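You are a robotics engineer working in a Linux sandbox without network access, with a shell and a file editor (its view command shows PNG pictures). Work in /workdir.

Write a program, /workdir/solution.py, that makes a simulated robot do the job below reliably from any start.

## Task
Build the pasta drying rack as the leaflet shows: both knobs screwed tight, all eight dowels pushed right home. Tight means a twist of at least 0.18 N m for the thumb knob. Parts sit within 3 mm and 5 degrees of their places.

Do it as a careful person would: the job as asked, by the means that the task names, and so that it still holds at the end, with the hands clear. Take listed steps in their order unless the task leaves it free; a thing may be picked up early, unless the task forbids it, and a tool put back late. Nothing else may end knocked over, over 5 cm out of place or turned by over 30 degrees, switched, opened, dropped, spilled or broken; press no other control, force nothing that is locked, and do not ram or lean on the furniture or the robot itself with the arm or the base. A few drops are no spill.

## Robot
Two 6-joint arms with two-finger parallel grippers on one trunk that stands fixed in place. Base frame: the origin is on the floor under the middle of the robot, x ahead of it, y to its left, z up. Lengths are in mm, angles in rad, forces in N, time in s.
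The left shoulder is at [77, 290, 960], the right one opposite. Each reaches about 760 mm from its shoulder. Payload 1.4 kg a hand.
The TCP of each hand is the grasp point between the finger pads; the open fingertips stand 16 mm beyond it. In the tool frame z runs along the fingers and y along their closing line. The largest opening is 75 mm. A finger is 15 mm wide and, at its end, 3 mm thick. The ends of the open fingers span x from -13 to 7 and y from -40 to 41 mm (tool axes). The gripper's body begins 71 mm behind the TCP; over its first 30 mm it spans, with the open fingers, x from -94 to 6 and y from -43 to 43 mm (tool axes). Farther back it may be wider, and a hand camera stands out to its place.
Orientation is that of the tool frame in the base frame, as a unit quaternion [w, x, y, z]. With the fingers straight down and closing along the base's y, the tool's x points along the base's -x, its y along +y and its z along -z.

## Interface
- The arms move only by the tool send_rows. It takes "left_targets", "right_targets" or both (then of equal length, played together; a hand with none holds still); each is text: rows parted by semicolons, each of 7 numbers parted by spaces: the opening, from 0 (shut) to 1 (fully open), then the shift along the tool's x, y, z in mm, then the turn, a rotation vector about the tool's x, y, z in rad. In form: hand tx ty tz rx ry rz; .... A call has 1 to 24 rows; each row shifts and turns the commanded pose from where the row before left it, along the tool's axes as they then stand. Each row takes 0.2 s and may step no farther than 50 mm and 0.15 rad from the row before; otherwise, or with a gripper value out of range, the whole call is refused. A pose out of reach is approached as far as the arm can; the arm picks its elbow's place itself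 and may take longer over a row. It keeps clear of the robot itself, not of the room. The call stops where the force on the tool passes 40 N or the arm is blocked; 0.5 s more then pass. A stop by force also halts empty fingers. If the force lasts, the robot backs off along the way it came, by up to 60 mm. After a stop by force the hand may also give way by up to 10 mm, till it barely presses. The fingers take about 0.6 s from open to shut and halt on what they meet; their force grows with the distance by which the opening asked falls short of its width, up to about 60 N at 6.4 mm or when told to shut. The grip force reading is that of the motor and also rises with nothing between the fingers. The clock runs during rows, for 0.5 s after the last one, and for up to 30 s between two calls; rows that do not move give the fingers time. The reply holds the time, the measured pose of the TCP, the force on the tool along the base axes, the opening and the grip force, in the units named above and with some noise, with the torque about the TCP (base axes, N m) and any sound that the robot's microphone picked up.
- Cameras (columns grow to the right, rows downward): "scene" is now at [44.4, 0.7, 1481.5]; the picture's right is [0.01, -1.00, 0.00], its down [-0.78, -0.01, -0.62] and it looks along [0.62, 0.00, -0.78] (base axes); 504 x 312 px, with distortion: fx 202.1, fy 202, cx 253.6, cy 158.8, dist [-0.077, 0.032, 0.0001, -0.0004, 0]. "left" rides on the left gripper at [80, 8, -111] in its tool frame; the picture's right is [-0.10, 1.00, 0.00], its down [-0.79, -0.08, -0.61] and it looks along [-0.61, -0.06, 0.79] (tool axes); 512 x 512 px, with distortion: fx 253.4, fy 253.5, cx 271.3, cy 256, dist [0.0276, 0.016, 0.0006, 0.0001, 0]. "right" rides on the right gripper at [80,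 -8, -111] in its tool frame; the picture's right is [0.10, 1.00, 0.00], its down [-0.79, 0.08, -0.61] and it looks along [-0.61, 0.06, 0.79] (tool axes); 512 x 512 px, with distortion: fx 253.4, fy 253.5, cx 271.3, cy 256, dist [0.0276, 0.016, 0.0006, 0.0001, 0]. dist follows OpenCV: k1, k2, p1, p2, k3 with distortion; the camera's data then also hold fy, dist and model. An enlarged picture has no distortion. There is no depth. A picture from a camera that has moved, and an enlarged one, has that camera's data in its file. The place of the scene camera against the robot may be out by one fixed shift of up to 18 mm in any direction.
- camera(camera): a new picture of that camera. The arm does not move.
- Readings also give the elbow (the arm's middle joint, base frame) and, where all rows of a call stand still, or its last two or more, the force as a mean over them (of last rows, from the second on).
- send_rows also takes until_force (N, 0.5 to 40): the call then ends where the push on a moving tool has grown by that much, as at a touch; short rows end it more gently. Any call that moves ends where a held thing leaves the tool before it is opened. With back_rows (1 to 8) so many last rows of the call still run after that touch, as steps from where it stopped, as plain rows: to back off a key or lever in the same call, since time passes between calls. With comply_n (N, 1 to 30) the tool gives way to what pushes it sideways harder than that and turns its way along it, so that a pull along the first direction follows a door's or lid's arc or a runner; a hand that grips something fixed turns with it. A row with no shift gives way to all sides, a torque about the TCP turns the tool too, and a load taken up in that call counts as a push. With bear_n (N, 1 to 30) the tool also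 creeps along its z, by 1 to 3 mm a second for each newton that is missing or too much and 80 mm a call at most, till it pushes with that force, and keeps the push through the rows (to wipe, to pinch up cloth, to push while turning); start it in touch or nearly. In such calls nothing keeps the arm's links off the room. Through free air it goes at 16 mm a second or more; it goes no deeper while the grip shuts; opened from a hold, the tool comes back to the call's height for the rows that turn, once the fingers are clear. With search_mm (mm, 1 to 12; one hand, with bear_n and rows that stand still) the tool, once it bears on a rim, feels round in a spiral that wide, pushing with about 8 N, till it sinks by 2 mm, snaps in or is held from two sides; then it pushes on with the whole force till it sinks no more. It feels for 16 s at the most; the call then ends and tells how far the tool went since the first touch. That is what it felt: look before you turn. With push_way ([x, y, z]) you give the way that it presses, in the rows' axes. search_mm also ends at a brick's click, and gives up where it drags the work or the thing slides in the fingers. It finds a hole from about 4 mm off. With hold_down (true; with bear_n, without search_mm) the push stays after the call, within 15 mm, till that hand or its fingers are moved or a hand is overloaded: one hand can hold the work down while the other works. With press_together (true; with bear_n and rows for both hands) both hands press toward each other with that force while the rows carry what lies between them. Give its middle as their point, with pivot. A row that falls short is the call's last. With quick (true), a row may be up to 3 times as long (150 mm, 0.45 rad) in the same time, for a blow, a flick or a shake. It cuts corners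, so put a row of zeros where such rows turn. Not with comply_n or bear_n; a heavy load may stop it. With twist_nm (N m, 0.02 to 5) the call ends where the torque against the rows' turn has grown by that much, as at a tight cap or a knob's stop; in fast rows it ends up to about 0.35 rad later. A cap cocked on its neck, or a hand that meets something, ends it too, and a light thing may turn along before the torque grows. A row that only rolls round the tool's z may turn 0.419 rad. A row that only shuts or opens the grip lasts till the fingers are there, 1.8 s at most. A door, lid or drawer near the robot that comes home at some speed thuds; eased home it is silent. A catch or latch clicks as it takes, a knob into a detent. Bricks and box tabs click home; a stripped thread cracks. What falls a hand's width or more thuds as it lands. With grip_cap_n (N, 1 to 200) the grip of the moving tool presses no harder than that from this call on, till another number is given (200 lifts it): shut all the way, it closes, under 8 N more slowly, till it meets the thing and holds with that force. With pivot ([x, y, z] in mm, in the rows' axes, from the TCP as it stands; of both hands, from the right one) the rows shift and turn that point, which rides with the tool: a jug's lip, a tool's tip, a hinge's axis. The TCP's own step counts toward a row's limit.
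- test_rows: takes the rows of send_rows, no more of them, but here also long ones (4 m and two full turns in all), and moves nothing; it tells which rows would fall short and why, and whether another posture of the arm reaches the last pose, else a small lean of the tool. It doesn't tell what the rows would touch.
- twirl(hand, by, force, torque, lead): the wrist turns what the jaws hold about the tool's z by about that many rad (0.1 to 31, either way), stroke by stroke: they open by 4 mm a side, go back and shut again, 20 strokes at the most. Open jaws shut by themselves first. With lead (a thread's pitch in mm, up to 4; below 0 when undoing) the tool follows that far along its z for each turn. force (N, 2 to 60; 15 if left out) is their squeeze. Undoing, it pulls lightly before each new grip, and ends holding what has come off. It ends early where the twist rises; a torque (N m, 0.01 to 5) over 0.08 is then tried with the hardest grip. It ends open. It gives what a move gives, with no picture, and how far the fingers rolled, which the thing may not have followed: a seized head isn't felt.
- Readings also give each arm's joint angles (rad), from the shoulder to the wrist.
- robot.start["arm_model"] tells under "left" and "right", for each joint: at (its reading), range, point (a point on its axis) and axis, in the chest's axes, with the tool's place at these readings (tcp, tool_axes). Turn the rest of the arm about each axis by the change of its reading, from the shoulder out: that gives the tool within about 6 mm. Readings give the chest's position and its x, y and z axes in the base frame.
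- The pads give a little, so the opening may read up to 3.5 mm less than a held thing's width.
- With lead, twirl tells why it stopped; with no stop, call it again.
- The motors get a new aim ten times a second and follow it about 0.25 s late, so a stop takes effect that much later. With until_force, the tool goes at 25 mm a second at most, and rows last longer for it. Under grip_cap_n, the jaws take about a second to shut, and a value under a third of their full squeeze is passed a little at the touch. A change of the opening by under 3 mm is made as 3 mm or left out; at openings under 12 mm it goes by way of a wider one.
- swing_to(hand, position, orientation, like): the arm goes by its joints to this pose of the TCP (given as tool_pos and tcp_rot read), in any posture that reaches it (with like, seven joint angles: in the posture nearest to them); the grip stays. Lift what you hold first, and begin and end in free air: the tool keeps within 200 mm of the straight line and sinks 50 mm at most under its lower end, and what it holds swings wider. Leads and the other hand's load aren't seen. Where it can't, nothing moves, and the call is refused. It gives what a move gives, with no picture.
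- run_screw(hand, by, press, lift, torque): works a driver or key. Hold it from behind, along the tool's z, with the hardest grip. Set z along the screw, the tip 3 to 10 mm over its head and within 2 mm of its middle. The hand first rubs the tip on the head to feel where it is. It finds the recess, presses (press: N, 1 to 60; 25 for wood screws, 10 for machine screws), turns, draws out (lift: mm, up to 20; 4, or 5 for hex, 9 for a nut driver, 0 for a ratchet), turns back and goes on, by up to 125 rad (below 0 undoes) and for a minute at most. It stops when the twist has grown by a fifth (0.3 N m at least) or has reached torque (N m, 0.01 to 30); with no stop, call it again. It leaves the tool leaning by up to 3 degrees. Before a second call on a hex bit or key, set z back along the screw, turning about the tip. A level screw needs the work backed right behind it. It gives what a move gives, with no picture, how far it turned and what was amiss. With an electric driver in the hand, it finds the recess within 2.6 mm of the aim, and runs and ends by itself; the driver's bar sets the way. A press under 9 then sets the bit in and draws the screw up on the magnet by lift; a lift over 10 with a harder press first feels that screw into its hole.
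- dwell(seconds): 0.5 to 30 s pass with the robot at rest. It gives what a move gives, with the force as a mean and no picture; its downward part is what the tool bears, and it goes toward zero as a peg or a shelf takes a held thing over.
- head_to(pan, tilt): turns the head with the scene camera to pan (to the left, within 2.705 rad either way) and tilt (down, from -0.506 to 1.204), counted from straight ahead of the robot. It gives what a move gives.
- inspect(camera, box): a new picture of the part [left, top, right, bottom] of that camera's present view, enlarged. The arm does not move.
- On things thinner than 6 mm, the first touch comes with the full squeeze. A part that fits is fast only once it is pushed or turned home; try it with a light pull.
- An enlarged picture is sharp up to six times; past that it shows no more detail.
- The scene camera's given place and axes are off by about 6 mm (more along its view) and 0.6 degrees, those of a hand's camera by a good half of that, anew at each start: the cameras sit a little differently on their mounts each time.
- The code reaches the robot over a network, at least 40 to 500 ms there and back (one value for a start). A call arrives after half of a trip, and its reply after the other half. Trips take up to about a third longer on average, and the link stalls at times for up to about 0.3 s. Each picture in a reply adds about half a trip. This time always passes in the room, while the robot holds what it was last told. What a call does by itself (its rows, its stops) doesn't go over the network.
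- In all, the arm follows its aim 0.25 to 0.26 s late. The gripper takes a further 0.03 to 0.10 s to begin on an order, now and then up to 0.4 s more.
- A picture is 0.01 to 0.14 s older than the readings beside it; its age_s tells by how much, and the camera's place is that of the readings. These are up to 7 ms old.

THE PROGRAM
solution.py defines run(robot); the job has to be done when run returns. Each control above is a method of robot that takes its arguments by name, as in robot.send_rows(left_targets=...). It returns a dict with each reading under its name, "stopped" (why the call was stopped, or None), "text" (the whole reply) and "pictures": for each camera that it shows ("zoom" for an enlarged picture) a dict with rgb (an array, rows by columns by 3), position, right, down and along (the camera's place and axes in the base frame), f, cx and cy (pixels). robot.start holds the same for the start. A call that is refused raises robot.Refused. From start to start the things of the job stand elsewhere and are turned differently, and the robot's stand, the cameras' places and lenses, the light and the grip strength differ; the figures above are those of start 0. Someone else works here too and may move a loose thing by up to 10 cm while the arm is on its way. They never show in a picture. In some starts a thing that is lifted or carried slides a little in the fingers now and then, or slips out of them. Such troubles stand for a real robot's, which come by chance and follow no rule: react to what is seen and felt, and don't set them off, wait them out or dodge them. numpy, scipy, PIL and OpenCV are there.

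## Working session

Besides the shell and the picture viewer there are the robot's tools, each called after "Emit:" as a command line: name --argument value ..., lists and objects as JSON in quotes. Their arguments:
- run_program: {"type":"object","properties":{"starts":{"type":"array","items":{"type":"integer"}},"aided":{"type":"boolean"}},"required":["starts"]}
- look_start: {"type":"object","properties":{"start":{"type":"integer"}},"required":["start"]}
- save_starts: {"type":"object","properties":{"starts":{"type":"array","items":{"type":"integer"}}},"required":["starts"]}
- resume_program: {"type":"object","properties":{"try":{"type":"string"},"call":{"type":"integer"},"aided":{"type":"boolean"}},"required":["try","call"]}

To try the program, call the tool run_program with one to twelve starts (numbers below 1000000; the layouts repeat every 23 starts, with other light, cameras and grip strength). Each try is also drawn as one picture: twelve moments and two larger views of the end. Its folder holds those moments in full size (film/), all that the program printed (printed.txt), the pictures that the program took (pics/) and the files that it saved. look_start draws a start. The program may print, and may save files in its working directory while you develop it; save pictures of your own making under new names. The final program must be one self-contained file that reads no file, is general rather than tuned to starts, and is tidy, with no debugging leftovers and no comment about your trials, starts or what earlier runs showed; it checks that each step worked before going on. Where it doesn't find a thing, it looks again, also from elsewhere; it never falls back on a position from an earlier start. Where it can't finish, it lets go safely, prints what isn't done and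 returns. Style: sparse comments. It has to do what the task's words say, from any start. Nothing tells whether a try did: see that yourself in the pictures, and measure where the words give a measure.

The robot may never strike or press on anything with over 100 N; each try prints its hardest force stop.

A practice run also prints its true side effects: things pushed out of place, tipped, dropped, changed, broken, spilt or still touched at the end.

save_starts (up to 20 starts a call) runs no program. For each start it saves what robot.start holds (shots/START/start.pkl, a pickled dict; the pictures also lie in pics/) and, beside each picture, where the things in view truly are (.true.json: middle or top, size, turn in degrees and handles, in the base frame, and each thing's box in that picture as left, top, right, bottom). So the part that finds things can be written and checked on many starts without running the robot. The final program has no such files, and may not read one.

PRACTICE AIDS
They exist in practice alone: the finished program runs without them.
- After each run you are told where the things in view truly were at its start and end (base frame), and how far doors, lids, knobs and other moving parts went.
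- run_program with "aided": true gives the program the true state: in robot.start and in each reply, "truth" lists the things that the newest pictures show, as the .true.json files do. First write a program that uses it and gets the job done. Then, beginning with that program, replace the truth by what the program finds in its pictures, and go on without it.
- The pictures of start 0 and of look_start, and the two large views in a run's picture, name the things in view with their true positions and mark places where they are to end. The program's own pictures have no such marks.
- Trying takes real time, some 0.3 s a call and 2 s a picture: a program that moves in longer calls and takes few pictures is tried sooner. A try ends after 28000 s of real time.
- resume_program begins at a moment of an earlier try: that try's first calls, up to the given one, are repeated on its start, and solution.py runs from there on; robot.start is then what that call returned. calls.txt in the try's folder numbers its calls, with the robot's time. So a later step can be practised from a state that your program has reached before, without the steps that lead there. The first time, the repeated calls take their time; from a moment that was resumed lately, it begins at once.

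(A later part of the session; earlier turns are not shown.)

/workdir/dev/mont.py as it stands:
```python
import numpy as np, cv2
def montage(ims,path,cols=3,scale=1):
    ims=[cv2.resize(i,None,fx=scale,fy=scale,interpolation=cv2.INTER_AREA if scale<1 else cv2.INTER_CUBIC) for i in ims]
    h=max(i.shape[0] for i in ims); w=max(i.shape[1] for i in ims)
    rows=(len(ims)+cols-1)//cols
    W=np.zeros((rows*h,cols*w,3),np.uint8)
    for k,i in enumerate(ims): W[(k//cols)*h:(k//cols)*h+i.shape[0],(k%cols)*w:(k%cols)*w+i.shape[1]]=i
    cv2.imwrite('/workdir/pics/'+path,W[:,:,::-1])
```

```bash
cd /workdir/src; cat f_*.py g_*.py
```

```text
from e_fit import *

CELL, UNSEEN = 2.0, 0.25


def patch(xs, ys, z):
    return [(x, y, z) for x in xs for y in ys]


def slab_pattern(length, width, z, clear=5.0):
    """Points on a flat top, and points round it that should be of another colour."""
    xs, ys = np.linspace(3 - length / 2, length / 2 - 3, 9), np.linspace(3 - width / 2, width / 2 - 3, 3)
    sides = patch(xs, (-width / 2 - clear, width / 2 + clear), z)
    return patch(xs, ys, z), sides + patch((-length / 2 - clear, length / 2 + clear), ys, z) * 2


def disc(radius, z, count=12):
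    return [(radius * np.cos(t), radius * np.sin(t), z) for t in np.arange(count) * 2 * np.pi / count]


POST_PATTERN = [(x, 0, z) for x in (-9, 0) for z in (26, 38, 50, 62)], [(0, y, z) for y in (-23, 23) for z in (26, 38, 50)]
HOLDER_PATTERN = patch((-15,), (-12, 0, 12), 10) + patch((-8, 0), (-14, 14), 15)
REST_PATTERN = patch((-52, 52), (-17, -13, 13, 17), 11)
KNOB_PATTERN = disc(13, 10), disc(24, 9)
KNOB_TOP = disc(7, 16, 6)
HALF_TURN = np.arange(-90, 90, 3.0) * DEG


class Survey:
    """Pictures of the work area laid out as maps seen from above, to be searched for what is not yet known."""

    def __init__(self, world, views, board):
        self.views, self.frame = views, board.pose()
        self.grid = np.stack(np.meshgrid(np.arange(-290, 250, CELL), np.arange(-510, 510, CELL), indexing="ij"), -1)
        self.shape, self.maps = self.grid.shape[:2], {}
        self.free = [self.unexplained(world, view, board) for view in views]

    @staticmethod
    def unexplained(world, view, board):
        free = np.ones(view.rgb.shape[:2], np.uint8)
        for body in world.bodies:
            for lo, hi in body.shape.boxes if body.known and body is not board else ():
                uv, depth = view.project(apply(body.pose(), corners(lo, hi)))
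                if depth.min() > 20:
                    cv2.fillConvexPoly(free, cv2.convexHull(np.clip(uv, -3000, 3000).round().astype(np.int32)), 0)
        for arm in world.arms.values():
            centres, radii = arm.balls(arm.true_q(), arm.width)
            for uv, depth, radius in zip(*view.project(centres[0]), radii):
                if depth > 2 * radius and np.abs(uv).max() < 3000:
                    cv2.circle(free, tuple(uv.round().astype(int).tolist()), int(radius * view.f[0] / depth), 0, -1)
        return free

    def layer(self, colour, z):
        if (colour, z) not in self.maps:
            P = apply(self.frame, np.dstack([self.grid, np.full(self.shape, z)]))
            total, count = np.zeros((2,) + self.shape, np.float32)
            for view, free in zip(self.views, self.free):
                uv, depth = view.project(P)
                uv = np.clip(uv, -10, 5000).astype(np.float32)
                shown = cv2.remap(free, uv[..., 0], uv[..., 1], cv2.INTER_NEAREST) * (depth > 20) * (view.f[0] / np.maximum(depth, 20)) ** 2
                total += shown * likeness(view.sample(uv), colour, view.camera.cast)
                count += shown
            self.maps[colour, z] = np.where(count > 0, total / np.maximum(count, 1e-6), UNSEEN).astype(np.float32)
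        return self.maps[colour, z]

    def mean(self, colour, points, yaw=0.0):
        total = np.zeros(self.shape, np.float32)
        for x, y, z in np.array(points) @ rot(EZ * yaw).T:
            move = np.float32([[1, 0, -round(y / CELL)], [0, 1, -round(x / CELL)]])
            total += cv2.warpAffine(self.layer(colour, round(z)), move, self.shape[::-1], flags=cv2.INTER_NEAREST, borderValue=UNSEEN)
        return total / len(points)

    def at(self, colour, points, X):
        cell = np.round((X[:2, 3] - self.grid[0, 0]) / CELL).astype(int)
        return self.mean(colour, points, heading(X))[tuple(cell)]

    def search(self, colour, inside, outside, yaws=(0.0,), count=1, apart=25.0, bonus=0.0):
        """The best places as (score, pose on the board)."""
        best, turn = np.full(self.shape, -9, np.float32), np.zeros(self.shape)
        for yaw in yaws:
            score = self.mean(colour, inside, yaw) - self.mean(colour, outside, yaw) + bonus
            turn[score > best] = yaw
            best = np.maximum(best, score)
        span, found = np.abs(np.array(inside)).max(0)[:2] + apart, []
        for _ in range(count):
            at = np.unravel_index(best.argmax(), self.shape)
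            X = flat(np.r_[self.grid[at], 0], turn[at])
            found.append((float(best[at]), X))
            best[(np.abs((self.grid - self.grid[at]) @ X[:2, :2]) < span).all(-1)] = -9
        return found


def find_board(view):
    """The board's pose from its blue outline; its known size gives the height."""
    blue = (likeness(cv2.blur(view.rgb, (3, 3)), "blue", view.camera.cast) > 0.5).astype(np.uint8)
    blue = cv2.morphologyEx(blue, cv2.MORPH_OPEN, np.ones((2, 2)))
    count, labels, stats, _ = cv2.connectedComponentsWithStats(blue)
    if count < 2 or stats[1:, 4].max() < 800:
        return None
    eye = view.camera.point()
    level = eye[2] - 700
    clouds = {k: view.on_level(np.argwhere(labels == k)[:, ::-1], level)[:, :2]
              for k in range(1, count) if stats[k, 4] > 0.1 * stats[1:, 4].max()}
    main = clouds[1 + stats[1:, 4].argmax()].mean(0)
    cloud = np.vstack([c for c in clouds.values() if (np.abs(c.mean(0) - main) < BOARD[:2] * [0.5, 0.8]).all()])
    centre, size, angle = cv2.minAreaRect(cloud.astype(np.float32))
    if abs(max(size) / max(min(size), 1) / (BOARD[1] / BOARD[0]) - 1) > 0.12:
        return None
    place = eye + (np.r_[centre, level] - eye) * BOARD[1] / max(size)
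    return flat(place, wrap(angle * DEG + (np.pi / 2 if size[0] > size[1] else 0), np.pi))
from f_find import *

JOINT_COST = np.array([450, 450, 330, 200, 170, 110.0])
TRUNK = (np.array([-200, -190, 0.0]), np.array([110, 190, 1500.0]))


class Trouble(Exception):
    """A step did not work out."""


class NoWay(Trouble):
    """An arm cannot get past what is round it."""


class Room:
    """What one arm has to keep clear of."""

    def __init__(self, world, board, arm, ignore=(), width=None, keep_off=(), alone=False):
        self.arm, self.width = arm, arm.width if width is None else width
        known = [b for b in world.bodies if b.known and b not in ignore]
        load = lambda a: np.vstack([np.zeros((0, 4))] + [
            np.c_[apply(inv(a.pose()) @ b.pose(), b.shape.balls()[:, :3]), b.shape.balls()[:, 3]] for b in known if b.carried_by(a)])
        self.load = load(arm)
        loose = [b for b in known if not any(b.carried_by(a) for a in world.arms.values())]
        self.boxes = [(b.pose(), lo, hi) for b in loose for lo, hi in b.shape.boxes] + [(np.eye(4), *TRUNK)]
        if board is not None:
            B, edge = board.pose(), BOARD[1] / 2 + 10
            self.boxes += [(B, np.array(lo, float), np.array(hi, float)) for lo, hi in (
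                ((-280, -900, -60), (900, 900, -BOARD[2])), ((240, -900, -60), (900, 900, 330)),
                ((-200, edge, -60), (900, 900, 45)), ((-200, -900, -60), (900, -edge, 45)))]
        other = next(a for a in world.arms.values() if a is not arm)
        postures = [other.true_q()] + [other.ik(X)[0] for X in keep_off]
        centres, radii = other.balls(postures, other.width, load(other))
        self.other = centres.reshape(-1, 3), np.tile(radii, len(postures))
        self.alone = alone

    def clearance(self, Q):
        centres, radii = self.arm.balls(Q, self.width, self.load)
        low, high = centres.min((0, 1)) - 110, centres.max((0, 1)) + 110
        least = np.full(len(centres), 60.0)
        for X, lo, hi in self.boxes:
            box = apply(X, corners(lo, hi))
            if (box.max(0) > low).all() and (box.min(0) < high).all():
                least = np.minimum(least, (box_distance(centres, X, lo, hi) - radii).min(1))
        near = ((self.other[0] > low - 50) & (self.other[0] < high + 50)).all(1)
        if near.any() and not self.alone:
            there, size = self.other[0][near], self.other[1][near]
            for k in range(0, len(centres), 64):
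                apart = cdist(centres[k:k + 64].reshape(-1, 3), there) - size
                least[k:k + 64] = np.minimum(least[k:k + 64], (apart.min(1).reshape(-1, len(radii)) - radii).min(1))
        return least

    def route(self, start, goal, rng, wanted=22.0):
        """Way points in joint space: a lazy shortest path through postures drawn between the two."""
        arm, ends = self.arm, np.array([start, goal])
        at_ends = self.clearance(ends)
        length = lambda d: np.linalg.norm(d * JOINT_COST, axis=-1)

        def free(Q):
            need = np.min([np.minimum(c - 1.5 + 0.12 * length(Q - q), wanted) for c, q in zip(at_ends, ends)], 0)
            return self.clearance(Q) >= need

        def passable(a, b):
            Q = np.linspace(a, b, int(length(b - a) / 14) + 2)
            return free(Q[::4]).all() and free(Q).all()

        if passable(start, goal):
            return ends
        for count, scatter in ((50, 0.2), (120, 0.35), (200, 0.5)):
            lifted = [arm.ik(shift(0, 0, up) @ arm.fk(q) @ shift(0, 0, -back))
                      for q in ends for up in (0, 30, 70, 130, 200) for back in (0, 50, 120) if up or back]
            t = rng.random((count, 1))
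            Q = start + (goal - start) * t + rng.standard_normal((count, 6)) * scatter - [0, 0.7 * scatter, 0, 0, 0, 0]
            Q = np.vstack([q for q, margin in lifted if margin > 0.03] + [Q])
            Q = Q[(np.abs(arm.ik(arm.frames(Q)[:, 5] @ arm.tool)[0] - Q).max(1) < 0.01)
                  & (arm.ik(arm.frames(Q)[:, 5] @ arm.tool)[1] > 0.05)]
            Q = np.vstack([ends, Q[free(Q)]])
            cost, checked = length(Q[:, None] - Q[None]) + 40, set()
            for _ in range(250):
                far, before = dijkstra(cost, indices=0, return_predecessors=True)
                if not np.isfinite(far[1]):
                    break
                path = [1]
                while path[0]:
                    path.insert(0, before[path[0]])
                for i, j in zip(path, path[1:]):
                    if (i, j) not in checked and not passable(Q[i], Q[j]):
                        cost[i, j] = cost[j, i] = np.inf
                        break
                    checked.add((i, j))
                else:
                    return Q[path]
        if wanted > 10:
            return self.route(start, goal, rng, 8.0)
        raise NoWay(f"no clear way for the {arm.side} arm")


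class Driver:
    """Moves the arms in terms of where the hands truly are, and takes pictures."""

    def __init__(self, robot):
        self.robot, self.world, self.reply = robot, World(robot.start), robot.start
        self.left, self.right = self.world.arms["left"], self.world.arms["right"]
        self.board, self.frames = None, {side: robot.start["pictures"][side] for side in ("left", "right", "scene")}

    def call(self, name, **arguments):
        reply = getattr(self.robot, name)(**arguments)
        if "left_tool_pos" in reply:
            self.reply = reply
            self.world.read(reply)
        return reply

    def other(self, arm):
        return self.left if arm is self.right else self.right

    def room(self, arm, **options):
        return Room(self.world, self.board, arm, **options)

    def force(self, arm):
        return np.array(self.reply.get(arm.side + "_mean force") or self.reply[arm.side + "_ft_force"])

    def play(self, arm, aims):
        """Sends aims, one to a row. Returns why the robot stopped, if it did."""
        for first in range(0, len(aims), 24):
            rows = []
            for X in aims[first:first + 24]:
                step = inv(arm.aim) @ X
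                d, w = step[:3, 3].round(1), rotvec(step[:3, :3]).round(3)
                rows.append(" ".join(f"{v:.3f}" for v in (arm.opening, *d, *w)))
                arm.aim = arm.aim @ pose(rot(w), d)
            stopped = self.call("send_rows", **{arm.side + "_targets": ";".join(rows)})["stopped"]
            if stopped:
                arm.aim = arm.read_pose
            self.mind_grips()
            if stopped:
                return stopped
        return None

    def mind_grips(self):
        for arm in (self.left, self.right):
            body = arm.held
            if body is not None and arm.width < body.shape.width * 0.5:
                body.attach(self.board)
                arm.held, body.known = None, False
                raise Trouble(f"the {body.name} slipped out of the fingers")

    def resync(self, arm):
        """Gives the robot the aim as a whole, since it takes a new one of its own after a stop."""
        x, y, z, w = Rotation.from_matrix(arm.aim[:3, :3]).as_quat()
        try:
            self.call("swing_to", hand=arm.side, position=arm.aim[:3, 3].tolist(), orientation=[w, x, y, z])
        except self.robot.Refused:
            pass

    def effort(self, arm, q, pushes=()):
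        """Joint torques that bear what the hand holds and give these (force, point) pushes."""
        move = arm.fk(q) @ inv(arm.pose())
        weights = [(EZ * b.shape.weight, apply(move, b.point(*b.shape.middle))) for b in self.world.bodies if b.parent is arm]
        return sum((arm.torques(q, force, point) for force, point in weights + list(pushes)), np.zeros(6))

    def offset(self, arm, q, pushes=()):
        effort = self.effort(arm, q, pushes)
        return effort / STIFFNESS - arm.errors(q, -effort)

    def aim_for(self, arm, X, pushes=()):
        """The pose to ask for so that the hand truly gets to X and pushes there."""
        q, _ = arm.ik(X)
        return arm.as_read(q + self.offset(arm, q, pushes)) @ inv(arm.fk(q)) @ X

    def steps(self, A, B, pace, turn=0.13):
        d, w = gap(A, B)
        n = int(max(1, np.ceil(np.linalg.norm(d) / pace), np.ceil(np.linalg.norm(w) / turn)))
        return [between(A, B, (k + 1) / n) for k in range(n)]

    def line(self, arm, X, pace=25.0):
        return self.play(arm, self.steps(arm.aim, self.aim_for(arm, X), pace))

    def nudge(self, arm, d, w=(0, 0, 0), pace=10.0):
        """Moves the aim by a shift and a turn in base axes."""
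        X = arm.pose()
        step = inv(X) @ pose(rot(w) @ X[:3, :3], X[:3, 3] + d)
        return self.play(arm, self.steps(arm.aim, arm.aim @ step, pace))

    def settle(self, arm, X, within=0.7, point=(0, 0, 0), tries=4):
        """Works off what friction leaves between the hand and X; point is the place in the hand that matters."""
        for _ in range(tries):
            d, w = gap(arm.pose(), X)
            if np.linalg.norm(apply(X, point) - apply(arm.pose(), point)) < within and np.linalg.norm(w) < 0.8 * DEG * within:
                return
            if np.linalg.norm(d) > 12:
                raise Trouble(f"the {arm.side} hand is held up")
            self.nudge(arm, d * 0.7, w * 0.7)

    def travel(self, arm, X, opening=None, ignore=(), pace=42.0):
        goal, margin = arm.ik(X)
        if margin < -0.02:
            raise Trouble(f"out of the {arm.side} arm's reach")
        arm.opening = arm.opening if opening is None else opening / FULL_OPEN
        room = self.room(arm, ignore=ignore, width=max(arm.width, opening or 0))
        way = room.route(arm.true_q(), goal, self.world.rng)
        Q = np.vstack([np.linspace(a, b, 60) for a, b in zip(way, way[1:])])
        poses = inv(arm.stand()) @ arm.frames(Q + np.linspace(self.offset(arm, Q[0]), self.offset(arm, Q[-1]), len(Q)))[:, 5] @ arm.tool
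        poses[0] = arm.aim
        moves = [gap(A, B) for A, B in zip(poses, poses[1:])]
        done = np.r_[0, np.cumsum([max(np.linalg.norm(d) / pace, np.linalg.norm(w) / 0.135) for d, w in moves])]
        n = int(np.ceil(done[-1] + 1.2))
        speeds = np.ones(n)
        speeds[[0, -1]] = 0.4
        marks = np.interp(np.cumsum(speeds) / speeds.sum() * done[-1], done, np.arange(len(done)))
        aims = [between(poses[min(int(m), len(poses) - 2)], poses[min(int(m), len(poses) - 2) + 1], m - min(int(m), len(poses) - 2))
                for m in marks]
        stopped = self.play(arm, aims)
        if stopped or np.linalg.norm(gap(arm.pose(), X)[0]) > 20:
            raise Trouble(f"the {arm.side} arm did not arrive: {stopped}")

    def grip(self, arm, width, then=()):
        arm.opening = width / FULL_OPEN
        return self.play(arm, [arm.aim, *then])

    def view(self, camera, points=None, border=25.0):
        """A picture, enlarged round the points if there are any; None if they lie outside it."""
        if points is None:
            self.frames[camera.name] = picture = self.call("camera", camera=camera.name)["pictures"][camera.name]
        else:
            whole = View(self.frames[camera.name], camera)
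            uv, depth = whole.project(np.atleast_2d(points))
            if depth.min() < 20 or not whole.shows(np.atleast_2d(points)).any():
                return None
            uv = np.clip(uv, 0, whole.size)
            need = uv.max(0) - uv.min(0) + 2 * border * whole.f[0] / depth.min()
            half = whole.size / 2 * np.clip((need / whole.size).max(), 1 / 6, 1)
            middle = np.clip((uv.max(0) + uv.min(0)) / 2, half, whole.size - half)
            box = [int(round(v)) for v in np.r_[middle - half, middle + half]]
            picture = self.call("inspect", camera=camera.name, box=box)["pictures"]["zoom"]
        if camera.parent is not None:
            camera.parent.read_camera(picture)
        return View(picture, camera)
```

```bash
cd /workdir/src; cat h_*.py i_*.py j_*.py k_*.py
```

```text
from g_motion import *

ON_BOARD = spread((5, 5, 0.15), (0.06, 0.06, 3))
PROPPED = spread((5, 5, 5), (5, 5, 3))
JOSTLED = spread((1.5, 1.5, 0), (0, 0, 1))
SHOVED = spread((8, 8, 1), (0.5, 0.5, 5))


def turned(axis, degrees):
    return pose(rot(axis * degrees * DEG))


class Scene(Driver):
    """Finds the parts and learns the errors of the arms and cameras."""

    def cameras(self):
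        return [self.left.camera, self.right.camera, self.world.head]

    def parts(self):
        return [self.foot, self.beam] + self.posts + self.dowels + self.knobs

    def park(self, arm):
        s = -arm.sign
        X = pose(tool_axes(-s * 10 * DEG, 70 * DEG), (270, s * 480, 1000))
        if np.linalg.norm(gap(arm.pose(), X)[0]) > 15:
            self.travel(arm, X)
            self.resync(arm)

    def park_both(self):
        try:
            self.park(self.left)
        except Trouble:
            self.park(self.right)
            self.park(self.left)
        self.park(self.right)

    def overview(self):
        """Enlarged pictures from the head that together cover the work area."""
        B = self.board.pose()
        tiles = [corners((-250, y - 170, 0), (170, y + 170, 0)) for y in (-300, 0, 300)]
        return [v for v in (self.view(self.world.head, apply(B, tile), 5) for tile in tiles) if v]

    def find_work_board(self):
        for pan, tilt in ((0.0, 0.95), (0.3, 0.95), (-0.3, 0.95), (0.0, 0.7), (0.0, 1.15)):
            self.call("head_to", pan=pan, tilt=tilt)
            picture = self.frames["scene"] = self.call("camera", camera="scene")["pictures"]["scene"]
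            if self.world.head is None:
                self.world.head = Body(self.world.filter, None, np.eye(4), np.zeros(6), name="scene")
            self.world.head.place(None, camera_pose(picture), spread((11, 11, 14), 0.45))
            view = View(picture, self.world.head)
            cast = colour_cast(view.rgb)
            if cast is None:
                continue
            view.camera.cast = cast
            X = find_board(view)
            if X is not None and view.shows(apply(X, Board().corners), 8).all():
                self.board = self.world.add("board", Board(), None, X, spread(18, (0.02, 0.02, 1.2)))
                self.world.fit(self.overview())
                return
        raise Trouble("the work board was not found")

    def list_parts(self):
        def unseen(name, shape, count):
            bodies = [self.world.add(name, shape, self.board, np.eye(4), np.zeros(6)) for _ in range(count)]
            for body in bodies:
                body.known = False
            return bodies

        (self.foot,), (self.beam,) = unseen("foot", Foot(), 1), unseen("beam", Beam(), 1)
        self.posts, self.dowels, self.knobs = unseen("post", Post(), 2), unseen("dowel", Dowel(), 8), unseen("knob", Knob(), 2)

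    def inside(self, X):
        """How far a pose on the board lies inside its edge, and the way out over the nearest edge."""
        room = BOARD[:2] / 2 - np.abs(X[:2, 3])
        axis = room.argmin()
        return room[axis], np.eye(3)[axis] * np.sign(X[axis, 3])

    def lying(self, X, *poses):
        """Guesses (pose on the board, doubt) for a part that lies at X in one of these ways."""
        X = shift(0, 0, -BOARD[2] * (self.inside(X)[0] < 0)) @ X
        return [(shift(0, 0, up) @ X @ local, sigmas) for up, sigmas in ((0, ON_BOARD), (5, PROPPED)) for local in poses]

    def sightings(self, name, survey, count):
        """Likely places of a kind of part, as (score, guesses, what it stands in)."""
        if name == "foot":
            return [(score, self.lying(X, shift(0, 0, FOOT[2] / 2)), None)
                    for score, X in survey.search("red", *slab_pattern(*FOOT), HALF_TURN, count)]
        if name == "beam":
            return [(score, self.lying(X, shift(0, 0, BEAM[2] / 2), shift(0, 0, BEAM[1] / 2) @ turned(EX, 90)), None)
                    for score, X in survey.search("red", *slab_pattern(*BEAM, 9), HALF_TURN, count)]
        if name == "post":
            fallen = [flat((0, 0, 12), yaw) @ turned(EY, 90) @ shift(0, 0, -103) for yaw in (0, np.pi)]
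            standing = survey.search("wood", *POST_PATTERN, count=count, bonus=survey.mean("dark", HOLDER_PATTERN) - 0.5)
            return [(score, [(X, spread((5, 5, 0.1), (0.6, 0.6, 1.4)))], Holder()) for score, X in standing] + [
                (score, self.lying(X, *fallen), None) for score, X in survey.search("wood", *slab_pattern(170, 24, 22, 9), HALF_TURN, count)]
        if name == "dowel":
            return [(score, [(X @ shift(0, 0, DOWEL_REST), spread((5, 5, 0.2), (0, 0.1, 2)))], Rest())
                    if survey.at("dark", REST_PATTERN, X) > 0.45 else (score, self.lying(X, shift(0, 0, DOWEL_R)), None)
                    for score, X in survey.search("wood", *slab_pattern(150, 12, 15, 8), HALF_TURN, count, 12)]
        plain, found = np.maximum(survey.mean("grey", KNOB_TOP), survey.mean("dark", KNOB_TOP)), []
        for score, X in survey.search("dark", *KNOB_PATTERN, count=count, apart=14, bonus=0.5 * plain - 0.3):
            room, out = self.inside(X)
            guesses = [(shift(0, 0, z) @ X, spread((5, 5, 0.15), (0.1, 0.1, 0)))
                       for z, possible in ((0, room > -6), (-BOARD[2], room < -6)) if possible]
            if -25 < room < 6:
                guesses += [(shift(-EZ * 4) @ X @ turned(np.cross(EZ, out), tilt), spread((4, 4, 2), (5, 5, 0))) for tilt in (25, 40)]
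            found.append((score, guesses, None))
        return found

    def search_for(self, missing, views):
        survey = Survey(self.world, views, self.board)
        for score, guesses, stand in sorted(self.sightings(missing[0].name, survey, len(missing) + 1), key=lambda s: -s[0]):
            if score < 0.3 or not missing:
                break
            body = missing[0]
            report = self.world.fit_best(views, [body], [lambda g=g: body.place(self.board, *g) for g in guesses])
            agree, seen = report.get(body, (0, 0))
            print('   sighting', body.name, round(score, 2), len(guesses), stand is not None, round(agree, 2), int(seen), body.point())
            body.known = agree > 0.55 and seen > 10
            if body.known:
                missing.pop(0)
                if stand is not None:
                    self.world.add("stand", stand, self.board, flat(body.value[:3, 3] * (1, 1, 0), heading(body.value)), np.zeros(6))

    def take_stock(self, needed):
        """Checks the parts against new pictures and searches for those that are gone, till needed() is true."""
        for arm in (None, self.left, self.right):
            views = self.overview()
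            if arm is not None:
                if arm.held or not self.vantage(arm, self.board.point(0, -arm.sign * 120, 0), arm.sign * 25, 55, 430):
                    continue
                views.append(self.view(arm.camera))
            for body in self.parts():
                if body.known and not body.fitted and body.parent is self.board:
                    group = [b for b in self.parts() if b.carried_by(body)]
                    changes = [lambda s=s: body.loosen(s, flat(body.point(*body.shape.middle))) for s in (JOSTLED, SHOVED)]
                    agree, seen = self.world.fit_best(views, group, changes).get(body, (0, 0))
                    body.known = agree > 0.55 or seen < 10
            for name in ("foot", "beam", "post", "dowel", "knob"):
                missing = [b for b in self.parts() if b.name == name and not b.known and not b.fitted]
                if missing:
                    self.search_for(missing, views)
            if arm is not None:
                self.park(arm)
            if needed():
                return

    def vantage(self, arm, points, azimuth, elevation, distance=260.0, roll=0.0, keep_off=()):
        """Brings a hand's camera to the clear place nearest to the wish (in degrees and mm) that shows the points."""
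        points = np.atleast_2d(points)
        steps = (range(-48, 49, 12), range(-24, 25, 8), (-40, 0, 40, 90, 150), (-40, -20, 0, 20, 40))
        away = np.stack(np.meshgrid(*steps), -1).reshape(-1, 4)
        wish = away[np.argsort(np.linalg.norm(away * (1, 1.3, 0.25, 0.5), axis=1))] + (azimuth, elevation + 90, distance, roll)
        sight = Rotation.from_euler("ZYZ", wish[:, [0, 1, 3]], degrees=True).as_matrix()
        eyes = points.mean(0) - sight[:, :, 2] * wish[:, 2:3]
        X = np.tile(np.eye(4), (len(wish), 1, 1))
        X[:, :3, :3] = sight @ rot(EY * 17 * DEG)
        X[:, :3, 3] = eyes - X[:, :3, :3] @ arm.camera.value[:3, 3]
        Q, margin = arm.ik(X)
        good = np.flatnonzero(margin > 0.08)[:400]
        if len(good):
            good = good[self.room(arm, keep_off=keep_off).clearance(Q[good]) > 26]
        occluders = self.world.occluders(arm.camera, arm)
        for k in good[:60]:
            if self.world.hidden(eyes[k], points + unit(eyes[k] - points) * 20, occluders).mean() < 0.3:
                self.travel(arm, X[k])
                return True
        return False

    def pictures(self, points, cameras=None, border=25.0):
        """Enlarged pictures of the points from each camera that has a clear view of some of them."""
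        points, views = np.atleast_2d(points), []
        for camera in cameras or self.cameras():
            if np.linalg.norm(camera.point() - points.mean(0)) < 480 or camera is self.world.head:
                views.append(self.view(camera, points, border))
        return [view for view in views if view]

    def calibrate(self, arm):
        target = self.board.point(0, -arm.sign * 60, 35)
        for azimuth, elevation, distance, roll in ((20, 50, 400, 0), (70, 30, 330, 45), (-5, 25, 330, -45), (50, 65, 290, -50),
                                                   (15, 55, 290, 60)):
            if self.vantage(arm, target, arm.sign * azimuth, elevation, distance, arm.sign * roll):
                view = self.view(arm.camera)
                cast = colour_cast(view.rgb)
                if cast is not None and not arm.camera.cast.any():
                    arm.camera.cast = cast
                self.world.fit([view], [arm.fingers], 0.75)
                self.world.fit([view])
        self.park(arm)
from h_scene import *

IN_GRIP = spread((0.6, 2.5, 0.6), (1.5, 1, 2))
CREEPS = spread((0.3, 0.05, 0.3), (0.1, 0.3, 0.1))
SLID = spread((4, 0.2, 4), (0.5, 5, 0.5))
FINGER_CORNER = np.array([6.0, 0, 16])
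STAND_OFF, LIFT = 45.0, 48.0


def corner_at(R, point):
    """The tool pose that puts the fingers' lowest corner at the point."""
    return pose(R, np.asarray(point, float) - R @ FINGER_CORNER)


class Handler(Scene):
    """Plans grips, and takes and lets go of parts."""

    def plan(self, bodies, symmetries, grips, goals, enough=0.25):
        """The best (arm, body, symmetry, grip, number of the goal) to bring one of the bodies to one of the goals.

        Grips are (cost, tool pose in the body's axes); goals are (cost, the body's poses on the way in, ending at home).
        """
        held = [(arm, arm.held) for arm in (self.left, self.right) if arm.held in bodies]
        if held:
            symmetries, grips = [np.eye(4)], [(0.0, inv(held[0][1].value))]
        G, S = np.array([g for _, g in grips]), np.array(symmetries)
        placing = np.array([way for _, way in goals])[None] @ G[:, None, None]
        costs = np.array([c for c, _ in grips])[:, None] + np.array([c for c, _ in goals])
        options = []
        for arm, body in held or [(arm, body) for arm in (self.left, self.right) for body in bodies if body.known]:
            taking = body.pose() @ S[:, None] @ G
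            reach = np.min([arm.ik(X)[1] for X in (taking, taking @ shift(0, 0, -STAND_OFF), shift(0, 0, LIFT) @ taking)], 0)
            margin = np.minimum(np.where(bool(held), 1, reach)[..., None], arm.ik(placing)[1].min(-1))
            merit = np.minimum(margin, enough) + 0.05 * margin - costs
            options += [(merit[s, g, k], arm, body, s, g, k) for s, g, k in np.argwhere(margin > 0.04)]
        clear = {}

        def is_clear(key, arm, poses, **how):
            if key not in clear:
                clear[key] = self.room(arm, width=bodies[0].shape.opening, alone=True, **how).clearance(arm.ik(poses)[0]).min() > 1.2
            return clear[key]

        for _, arm, body, s, g, k in sorted(options, key=lambda option: -option[0]):
            X = body.pose() @ S[s] @ G[g]
            if (held or is_clear((arm, body, s, g), arm, np.array([X @ shift(0, 0, -back) for back in (0, 15, 30, STAND_OFF)]))) \
                    and is_clear((arm, g, k), arm, placing[g, k], ignore=[body]):
                print('   plan', arm.side, body.name, body.point(), s, g, k, round(_, 2))
                return arm, body, S[s], G[g], k
        return None

    def go(self, arm, X, opening=None):
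        """Travels, after sending the other arm away if it is in the way."""
        Q = arm.ik(X[None])[0]
        if self.room(arm).clearance(Q)[0] < min(self.room(arm, alone=True).clearance(Q)[0], 30):
            self.park(self.other(arm))
        try:
            self.travel(arm, X, opening)
        except NoWay:
            self.park(self.other(arm))
            self.travel(arm, X, opening)

    def take(self, arm, body, symmetry, grip):
        if arm.held is body:
            return
        shape = body.shape
        body.relabel(symmetry)
        self.go(arm, body.pose() @ grip @ shift(0, 0, -STAND_OFF), shape.opening)
        before = body.pose() @ grip
        views = self.pictures(apply(body.pose(), shape.corners), [arm.camera, self.world.head], 15)
        changes = [lambda s=s: body.loosen(s, flat(body.point(*shape.middle))) for s in (JOSTLED, SHOVED)]
        agree, seen = self.world.fit_best(views, None, changes).get(body, (0, 0))
        X = body.pose() @ grip
        if agree < 0.6 or np.linalg.norm(gap(before, X)[0]) > 9:
            raise Trouble(f"the {body.name} is not where it was")
        try:
            self.play(arm, [self.aim_for(arm, X @ shift(0, 0, -back)) for back in (35, 22, 12, 5, 2)])
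            self.settle(arm, X, 1.3)
            self.grip(arm, 0)
            if not shape.width - 4.5 < arm.width < shape.width + 2:
                raise Trouble(f"the {body.name} is not in the fingers")
        except Trouble:
            self.draw_back(arm, shape.opening)
            raise
        body.attach(arm)
        body.loosen(IN_GRIP, arm.pose())
        for point in shape.centre_line(apply(inv(body.value), (0, 0, 5))):
            body.pin(point, EY, 0.0, 0.25)
        arm.held = body
        self.line(arm, shift(0, 0, LIFT) @ arm.pose(), 10)

    def draw_back(self, arm, opening, back=STAND_OFF):
        arm.held = None
        self.grip(arm, opening)
        X = arm.pose()
        for up in (0, 0.5, 1):
            away = shift(0, 0, up * back) @ X @ shift(0, 0, (up - 1) * back)
            if arm.ik(away)[1] > 0:
                break
        self.line(arm, away, 15)

    def hand_for(self, arm, body, X):
        """The tool pose that puts a held body at X."""
        return X @ inv(body.pose()) @ arm.pose()
from i_hand import *


class Feed:
    """Leads a held part along a line to its place, and learns on the way what friction and sag leave over."""

    def __init__(self, job, arm, body, goal, tip, way):
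        self.job, self.arm, self.body, self.goal = job, arm, body, goal
        self.tip, self.local_way, self.trim = np.array(tip, float), np.array(way, float), np.zeros(6)
        self.out = self.distance()

    def way(self):
        return self.goal()[:3, :3] @ self.local_way

    def miss(self):
        G, X = self.goal(), self.body.pose()
        return apply(G, self.tip) - apply(X, self.tip), gap(X, G)[1]

    def distance(self):
        return self.miss()[0] @ self.way()

    def aside(self):
        return self.miss()[0] - self.way() * self.distance()

    def hand(self, out, side=0.0):
        G = self.goal()
        X = shift(self.trim[:3] + side - self.way() * out) @ turn_about(apply(G, self.tip), self.trim[3:]) @ G
        return self.job.hand_for(self.arm, self.body, X)

    def aim(self, out, force=0.0, side=0.0):
        return self.job.aim_for(self.arm, self.hand(out, side), [(self.way() * force, self.body.point(*self.tip))])

    def move(self, out, force=0.0, pace=10.0):
        self.out = out
        return self.job.play({self.arm: self.job.steps(self.arm.aim, self.aim(out, force), pace, 0.04)})

    def approach(self, until, step, gain, lag=9.0):
        """Steps on until so far from home; False if something holds it up."""
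        while self.distance() > until:
            if self.distance() - self.out > lag:
                return False
            self.trim += gain * np.r_[self.aside(), self.miss()[1]]
            self.move(self.out - step)
        return True

    def wiggle(self, force, radius):
        u = unit(np.cross(self.way(), [0.6, 0.5, 0.6]))
        turns = np.linspace(0, 1, 17)[1:]
        sides = [(u * np.cos(t * 4.5 * np.pi) + np.cross(self.way(), u) * np.sin(t * 4.5 * np.pi)) * radius * np.sin(t * np.pi) ** 0.6
                 for t in turns * 0.999]
        self.move(self.distance() - 3, force)
        self.job.play({self.arm: [self.aim(self.out, force, side) for side in sides]})

    def enter(self, mouth, look, tries=8):
        """Brings the tip into a hole whose mouth lies so far from home, looking and starting anew when it meets the rim."""
        for _ in range(tries):
            self.move(mouth + 20)
            self.approach(mouth + 9, 2.0, 0.35)
            look()
            if self.approach(mouth + 2.5, 1.2, 0.22):
                if self.approach(mouth - 4.5, 2.0, 0.0):
                    return
                self.wiggle(2.5, 4.0)
                if self.distance() < mouth - 4.5:
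                    return
            self.move(self.distance() + 3)
        raise Trouble(f"the {self.body.name} would not go in")
from j_feed import *

POST_GRIP = 142.0
SEATED = spread((0.2, 0.2, 0.1), (0.4, 0.4, 0.8))
NUDGED = spread((0.4, 0.4, 0), (0, 0, 0.2))


class Builder(Handler):
    def cameras(self):
        return [self.left.camera, self.right.camera, self.world.head]

    def release(self, arm, body, parent, local, sigmas, opening, back=60.0):
        self.grip(arm, opening)
        body.place(parent, local, sigmas)
        self.line(arm, arm.pose() @ shift(0, 0, -back), 15)

    def drag(self, arm, post, seat, target):
        """Slides the foot to a pose by the post that the hand holds."""
        foot_now = lambda: post.pose() @ inv(seat)
        level = lambda X: flat(np.r_[X[:2, 3], self.foot.point()[2]], heading(X))
        start, trim = level(foot_now()), np.zeros(4)
        d, w = gap(start, target)
        count = int(max(np.linalg.norm(d) / 20, abs(w[2]) / 0.1)) + 1
        for k in range(1, count + 4):
            wanted = between(start, target, min(k / count, 1)) @ seat
            X = shift(trim[:3]) @ wanted @ flat((0, 0, 0), trim[3])
            pull = unit(d) * 1.2 * (k <= count)
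            self.play({arm: self.steps(arm.aim, self.aim_for(arm, self.hand_for(arm, post, X), [(pull, post.point())]), 5, 0.03)})
            miss, turn = gap(post.pose(), wanted)
            print('   drag', k, miss, turn / DEG)
            trim += 0.4 * np.r_[miss[:2], 0, turn[2]]
        self.foot.place(self.board, inv(self.board.pose()) @ level(foot_now()), spread((2, 2, 0.1), (0.06, 0.06, 2)))

    def set_post(self, post, x, target=None):
        arm, seat = self.right, shift(x, 0, FOOT[2] / 2 - TENON)
        self.pick(arm, post, pose(tool_axes(0, 35 * DEG), (-3, 0, POST_GRIP)), 50, 24, [(0, 0, POST_GRIP)])
        self.line(arm, shift(0, 0, 50) @ arm.pose(), 10)
        feed = Feed(self, arm, post, lambda: self.foot.pose() @ seat, (0, 0, 0), -EZ)
        self.travel(arm, feed.hand(TENON + 20))

        def look():
            post.loosen(SLIDES, arm.pose())
            self.foot.loosen(NUDGED)
            mouth = self.foot.point(x, 0, 10)
            self.look([mouth, post.point(0, 0, 50)], self.cameras(), 35, [post, self.foot])
            print('   doubt', post.doubt(self.foot, (0, 0, 0)))

        self.vantage(self.left, self.foot.point(x, 0, 14), -75, 35, 240)
        self.look(apply(post.pose(), post.shape.corners), self.cameras(), 15)
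        look()
        feed.enter(TENON, look)
        feed.trim[:3] -= feed.aside() * 0.7
        feed.approach(1.0, 3.0, 0.0)
        for force in (4, 8, 11):
            feed.move(feed.distance() - 2, force)
        feed.move(feed.distance() - 1)
        look()
        if feed.distance() > 2:
            raise Trouble("the post is not down in its socket")
        if target is not None:
            self.drag(arm, post, seat, target)
        self.release(arm, post, self.foot, seat, SEATED, 50)
        look()

    def set_beam(self):
        arm, beam, seat = self.left, self.beam, shift(0, 0, FOOT[2] / 2 - TENON + POST_TOP + BEAM[2] / 2)
        self.pick(arm, beam, pose(tool_axes(0, 52 * DEG), (-5, 0, 6)), 70, BEAM[1], [(-5, 0, 6)])
        self.line(arm, shift(0, 0, 50) @ arm.pose(), 10)
        mouth = STUD_TOP - POST_TOP
        feed = Feed(self, arm, beam, lambda: self.foot.pose() @ seat, (0, 0, -BEAM[2] / 2), -EZ)
        self.travel(arm, feed.hand(mouth + 20))
        tops = [post.point(0, 0, STUD_TOP) for post in self.posts]

        def look():
            beam.loosen(SLIDES, arm.pose())
            self.foot.loosen(NUDGED)
            for post in self.posts:
                top = post.point(0, 0, STUD_TOP)
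                self.look([top + EZ * 35, top - EZ * 60], [self.right.camera, self.world.head], 30, [beam, self.foot] + self.posts)
            print('   doubt', [beam.doubt(post, (x, 0, -15)) for post, x in zip(self.posts, (100, -100))])

        self.feed = feed
        self.vantage(self.right, np.mean(tops, 0), 75, -8, 270)
        self.look(apply(beam.pose(), beam.shape.corners), self.cameras(), 40)
        look()
        feed.enter(mouth, look, 3)
        feed.approach(1.0, 3.0, 0.0)
        for force in (3, 6):
            feed.move(feed.distance() - 2, force)
        feed.move(feed.distance() - 1)
        look()
        if feed.distance() > 2:
            raise Trouble("the beam is not down on the posts")
        self.release(arm, beam, self.foot, seat, spread((0.5, 1, 0.2), (0.3, 0.1, 0.4)), 70)
        look()

    def sweep(self, arm, X, axis, limit=62 * DEG):
        """How far the tool can swing each way from X about an upright axis."""
        angles = np.arange(-150, 151, 3) * DEG
        Q, margin = arm.ik(np.array([turn_about(axis, EZ * a) @ X for a in angles]))
        good = angles[margin > 0.12]
        return good.min(), good.max()

    def knob_grip(self, yaw, pitch):
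        R = tool_axes(yaw, pitch)
        return pose(R, EZ * 2.0 - R @ (6, 0, 16))

    def start_knob(self, knob, post):
        arm, pitch = self.right, 50 * DEG
        d = knob.point() - arm.points[0]
        grip = self.knob_grip(np.arctan2(d[1], d[0]) - heading(knob.pose()), pitch)
        self.pick(arm, knob, grip, 55, 31, [(0, 0, 2), (0, 0, 12)], 40)
        self.line(arm, shift(0, 0, 40) @ arm.pose(), 10)
        seat = lambda yaw: post.pose() @ flat((0, 0, POST_TOP + BEAM[2]), yaw)
        low, high = self.sweep(arm, self.hand_for(arm, knob, shift(0, 0, 25) @ seat(0)), post.point())
        print('sweep', low / DEG, high / DEG)
        feed = Feed(self, arm, knob, lambda: seat(high), (0, 0, 0), -EZ)
        self.travel(arm, feed.hand(26))
        top = post.point(0, 0, STUD_TOP)

        def look():
            knob.loosen(SLIDES, arm.pose())
            self.look([top + EZ * 35, top - EZ * 30], self.cameras(), 30, [knob, self.beam, post])
            print('   doubt', knob.doubt(post, (0, 0, 0)))

        self.vantage(self.left, top, -30, 12, 240)
        look()
        self.vantage(self.left, top, -90, 12, 240)
        look()
        feed.move(26)
        feed.approach(15, 2.0, 0.35)
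        look()
        feed.approach(8.5, 1.2, 0.22)
        feed.approach(2, 1.5, 0, 7)
        look()
        self.feed, self.span = feed, (low, high)
```

```bash
cd /workdir; cat dev/dbg.py dev/ed.py dev/show.py; cat solution.py; ls runs ck; ls runs/036_start7 | head -30
```

```text
import sys,pickle,time,os,glob,traceback; sys.path.insert(0,'/workdir/src')
import importlib
last=sorted(glob.glob('/workdir/src/[a-z]_*.py'))[-1]
globals().update({k:v for k,v in vars(importlib.import_module(os.path.basename(last)[:-3])).items() if not k.startswith('__')})
from mont import montage
np.set_printoptions(precision=2,suppress=True,linewidth=200)
def overlay(w,view,bodies=None):
    bodies=[b for b in bodies or w.bodies if b.known and b.shape.colour]
    im=view.rgb.astype(np.uint8).copy()
    s=w.matches(view,bodies,3)
    for u,o,st,sg in zip(s['uv'],s['offset'],s['strength'],s['sigma']):
        ok=st>.2 and abs(o)<0.8+1.3*sg
        cv2.circle(im,tuple((u*16).astype(int).tolist()),14,(0,255,0) if ok else (255,0,255),-1,cv2.LINE_AA,4)
    return im
CENTRE={'post':(0,0,112),'knob':(0,0,8.5),'board':(0,0,2)}
def compare(job,names=None):
    out=[]
    for b in job.world.bodies:
        if not b.shape.colour or not b.known or (names and b.name not in names): continue
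        c=b.point(*CENTRE.get(b.name,(0,0,0)))
        ts=[t for t in job.truth.values() if t['name'].endswith(b.name)]
        if ts:
            t=min(ts,key=lambda t:np.linalg.norm(c-t['centre']))
            out.append('%s %s'%(b.name,np.round(c-t['centre'],1)))
    print('  est-true:',' '.join(out))
def watch(job,pics=True,fits=True):
    """Logs fits, calls and overlays of a job."""
    job.truth={}; job.count=0; job.nfit=0; t0=time.time()
    os.makedirs('ov',exist_ok=True)
    fit=job.world.fit; call=job.call
    def call2(name,**k):
        r=call(name,**k); job.count+=1
        if r.get('truth') is not None and 'pictures' in r and r['pictures']:
            if job.truth_clock!=job.reply['clock']: job.truth={}
            job.truth_clock=job.reply['clock']
            for t in r['truth']: job.truth[t['name'],tuple(t['centre'])]=t
        if r.get('stopped'): print('  [%d] STOPPED'%job.count,r['stopped'])
        return r
    def fit2(views,bodies=None,*a):
        t=time.time(); rep=fit(views,bodies,*a); job.nfit+=1
        if fits: print('  fit%d [%d] %s t=%.0f (%.1fs) s=%.1f'%(job.nfit,job.count,'+'.join(v.camera.name[0]+'%.0f'%(v.f[0]/250) for v in views),job.reply['clock'],time.time()-t,job.world.surprise),' '.join('%s:%.2f/%d'%(b.name[:2],a,n) for b,(a,n) in rep.items() if n>2))
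        if pics:
            for i,v in enumerate(views): cv2.imwrite('ov/%03d_%d.jpg'%(job.nfit,i),overlay(job.world,v,bodies)[:,:,::-1],[1,92])
        return rep
    job.truth_clock=-1; job.call=call2; job.world.fit=fit2; job.world.surprise=0
def arms(job):
    for a in (job.left,job.right):
        sd=np.sqrt(np.diag(job.world.filter.P))
        print('  ',a.side,a.value[:3],a.value[3:14]/DEG,'sd',sd[a.index][:3],sd[a.index][3:14]/DEG,'cam',a.camera.value[:3,3],sd[a.camera.index][:3],a.camera.cast)
def save(job,name):
    """Checkpoint for resume_program."""
    d={k:v for k,v in job.__dict__.items() if k not in ('robot','call')}
    fit=job.world.__dict__.pop('fit')
    os.makedirs('/workdir/ck',exist_ok=True)
    pickle.dump(d,open('/workdir/ck/%s.pkl'%name,'wb'))
    job.world.fit=fit
    print('CHECKPOINT',name,'call',job.count,'t',job.reply['clock'])
def load(cls,robot,name,**k):
    job=cls.__new__(cls); job.__dict__.update(pickle.load(open('/workdir/ck/%s.pkl'%name,'rb'))); job.robot=robot
    c,n=job.count,job.nfit
    print('LOADED',name,'call',c,'t',job.reply['clock'],'robot t',robot.start.get('clock'))
    watch(job,**k); job.count,job.nfit=c,n
    return job
def st(job,a,tag=''):
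    r=job.reply
    print('  [%d] %s pos'%(job.count,tag),a.pose()[:3,3],'lag',gap(a.read_pose,a.aim)[0],gap(a.read_pose,a.aim)[1]/DEG,'F',job.force(a),'M',r[a.side+'_moment'],'w',a.width,r[a.side+'_finger_force'])
def say(job):
    print('   >>',' | '.join(l for l in job.reply['text'].split('\n') if not l.startswith(('left_','right_','chest','head'))))
def tofile():
    sys.stdout=open('log.txt','w',buffering=1)
def fs(f,tag=''):
    a=f.arm; j=f.job
    print('  [%d] %s out %.1f dist %.1f aside'%(j.count,tag,f.out,f.distance()),f.aside().round(1),'ang',(f.miss()[1]/DEG).round(1),'trim',f.trim[:3].round(1),(f.trim[3:]/DEG).round(1),'F',j.force(a),'w %.1f'%a.width)
def trace():
    mv=Feed.move
    def move(self,out,force=0.0,*a,**k):
        r=mv(self,out,force,*a,**k); fs(self,'F%g'%force); return r
    Feed.move=move
def truth(job,names):
    job.view(job.world.head); compare(job,names)
    print('  true:',[(t['name'][-5:],t['centre'],t['yaw'],t['tilt']) for t in job.truth.values() if t['name'].split()[-1] in names])
def sub(f,a,b,n=1):
    f=f if '/' in f else __import__('glob').glob('/workdir/src/%s_*.py'%f)[0]
    s=open(f).read(); assert a in s,(f,a); open(f,'w').write(s.replace(a,b,n))
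import sys,glob,cv2
from mont import montage
run=sorted(glob.glob('/workdir/runs/%03d_*'%int(sys.argv[1])))[0]
fs=[]
for a in sys.argv[2:]:
    if a.startswith('p'): fs+=sorted(glob.glob(run+'/pics/%03d_*.png'%int(a[1:])))
    elif '_' in a: n,i=a.split('_'); fs+=glob.glob(run+'/ov/%03d_%s.jpg'%(int(n),i))
    else: fs+=sorted(glob.glob(run+'/ov/%03d_*.jpg'%int(a)))
print([f.split('/')[-1] for f in fs])
montage([cv2.imread(f)[:,:,::-1] for f in fs],'m.png',3 if len(fs)!=4 else 2)
import sys; sys.path.insert(0,'/workdir/dev')
from dbg import *
def run(robot):
    tofile()
    j=load(Builder,robot,'dowel7',fits=False)
    L,R=j.left,j.right; d=j.d
    def tr(tag):
        j.truth={}; j.view(j.world.head,apply(j.beam.pose(),[(63,-30,0),(63,160,0)]))
        print(tag,'true:',sorted({(t['name'][-5:],tuple(t['centre']),t['tilt']) for t in j.truth.values() if t['name'].split()[-1] in ('beam','dowel') and t['centre'][2]>850}))
    j.grip(L,30); d.place(j.beam,flat((63,77,-2),-np.pi/2),spread(0.5,1)); tr('released')
    j.line(L,L.pose()@shift(0,0,-25))
    B=j.beam.pose()
    XL=B@pose(rot(EY*-50*DEG)@tool_axes(-np.pi/2,25*DEG),(63,142,-3)); print(L.ik(XL)[1],L.ik(XL@shift(0,0,-40))[1])
    RR=rot(EY*-50*DEG)@tool_axes(np.pi/2,25*DEG); XR=B@pose(RR,np.array([63,-22,0])-RR@(-7,0,16))
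    j.travel(L,XL@shift(0,0,-40),30); j.line(L,XL,10); j.settle(L,XL,1); j.grip(L,0); XL=L.pose(); tr('regripped')
    j.travel(R,shift(0,-25,0)@XR,22); j.line(R,shift(0,-3,0)@XR,8); j.settle(R,shift(0,-3,0)@XR,1); tr('backed')
    way=-B[:3,1]; P=j.beam.point(63,0,0)
    for F in (2,4,7,10,13,16,19,22,25,16,8,0):
        A={L:j.aim_for(L,XL,[(way*F,P)]),R:j.aim_for(R,XR,[(-way*F,P)])}
        s=j.play({a:[between(a.aim,X,t) for t in np.arange(1,7)/6] for a,X in A.items()})
        print(F,'L',gap(XL,L.pose())[0],j.force(L),'R',gap(XR,R.pose())[0],j.force(R)); say(j); tr('')
        if s: break
    j.line(R,shift(0,-25,0)@XR,8); j.line(L,XL)
    j.grip(L,30); tr('released'); j.call('dwell',seconds=1); tr('released')
    j.grip(L,0)
    for o in (2,4,6,9):
        j.line(L,shift(0,o,0)@XL); tr('pull %d'%o)
ck:
beam7.pkl
cal7.pkl
dowel7.pkl
in7.pkl
knob7.pkl
knob7b.pkl
knob7c.pkl
post7.pkl
posts7.pkl

runs:
002_start1
004_start1
005_start1
006_start1
007_start1
008_start1
009_start1
010_start1
011_start7
012_start7
013_start7
014_start7
015_start7
016_start7
017_start7
018_start7
019_start7
020_start7
021_start7
022_start7
023_start7
024_start7
025_start7
026_start7
027_start7
028_start7
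029_start7
030_start7
031_start7
032_start7
033_start7
034_start7
035_start7
036_start7
calls.txt
film
film.png
log.txt
ov
pics
printed.txt
solution.py
```

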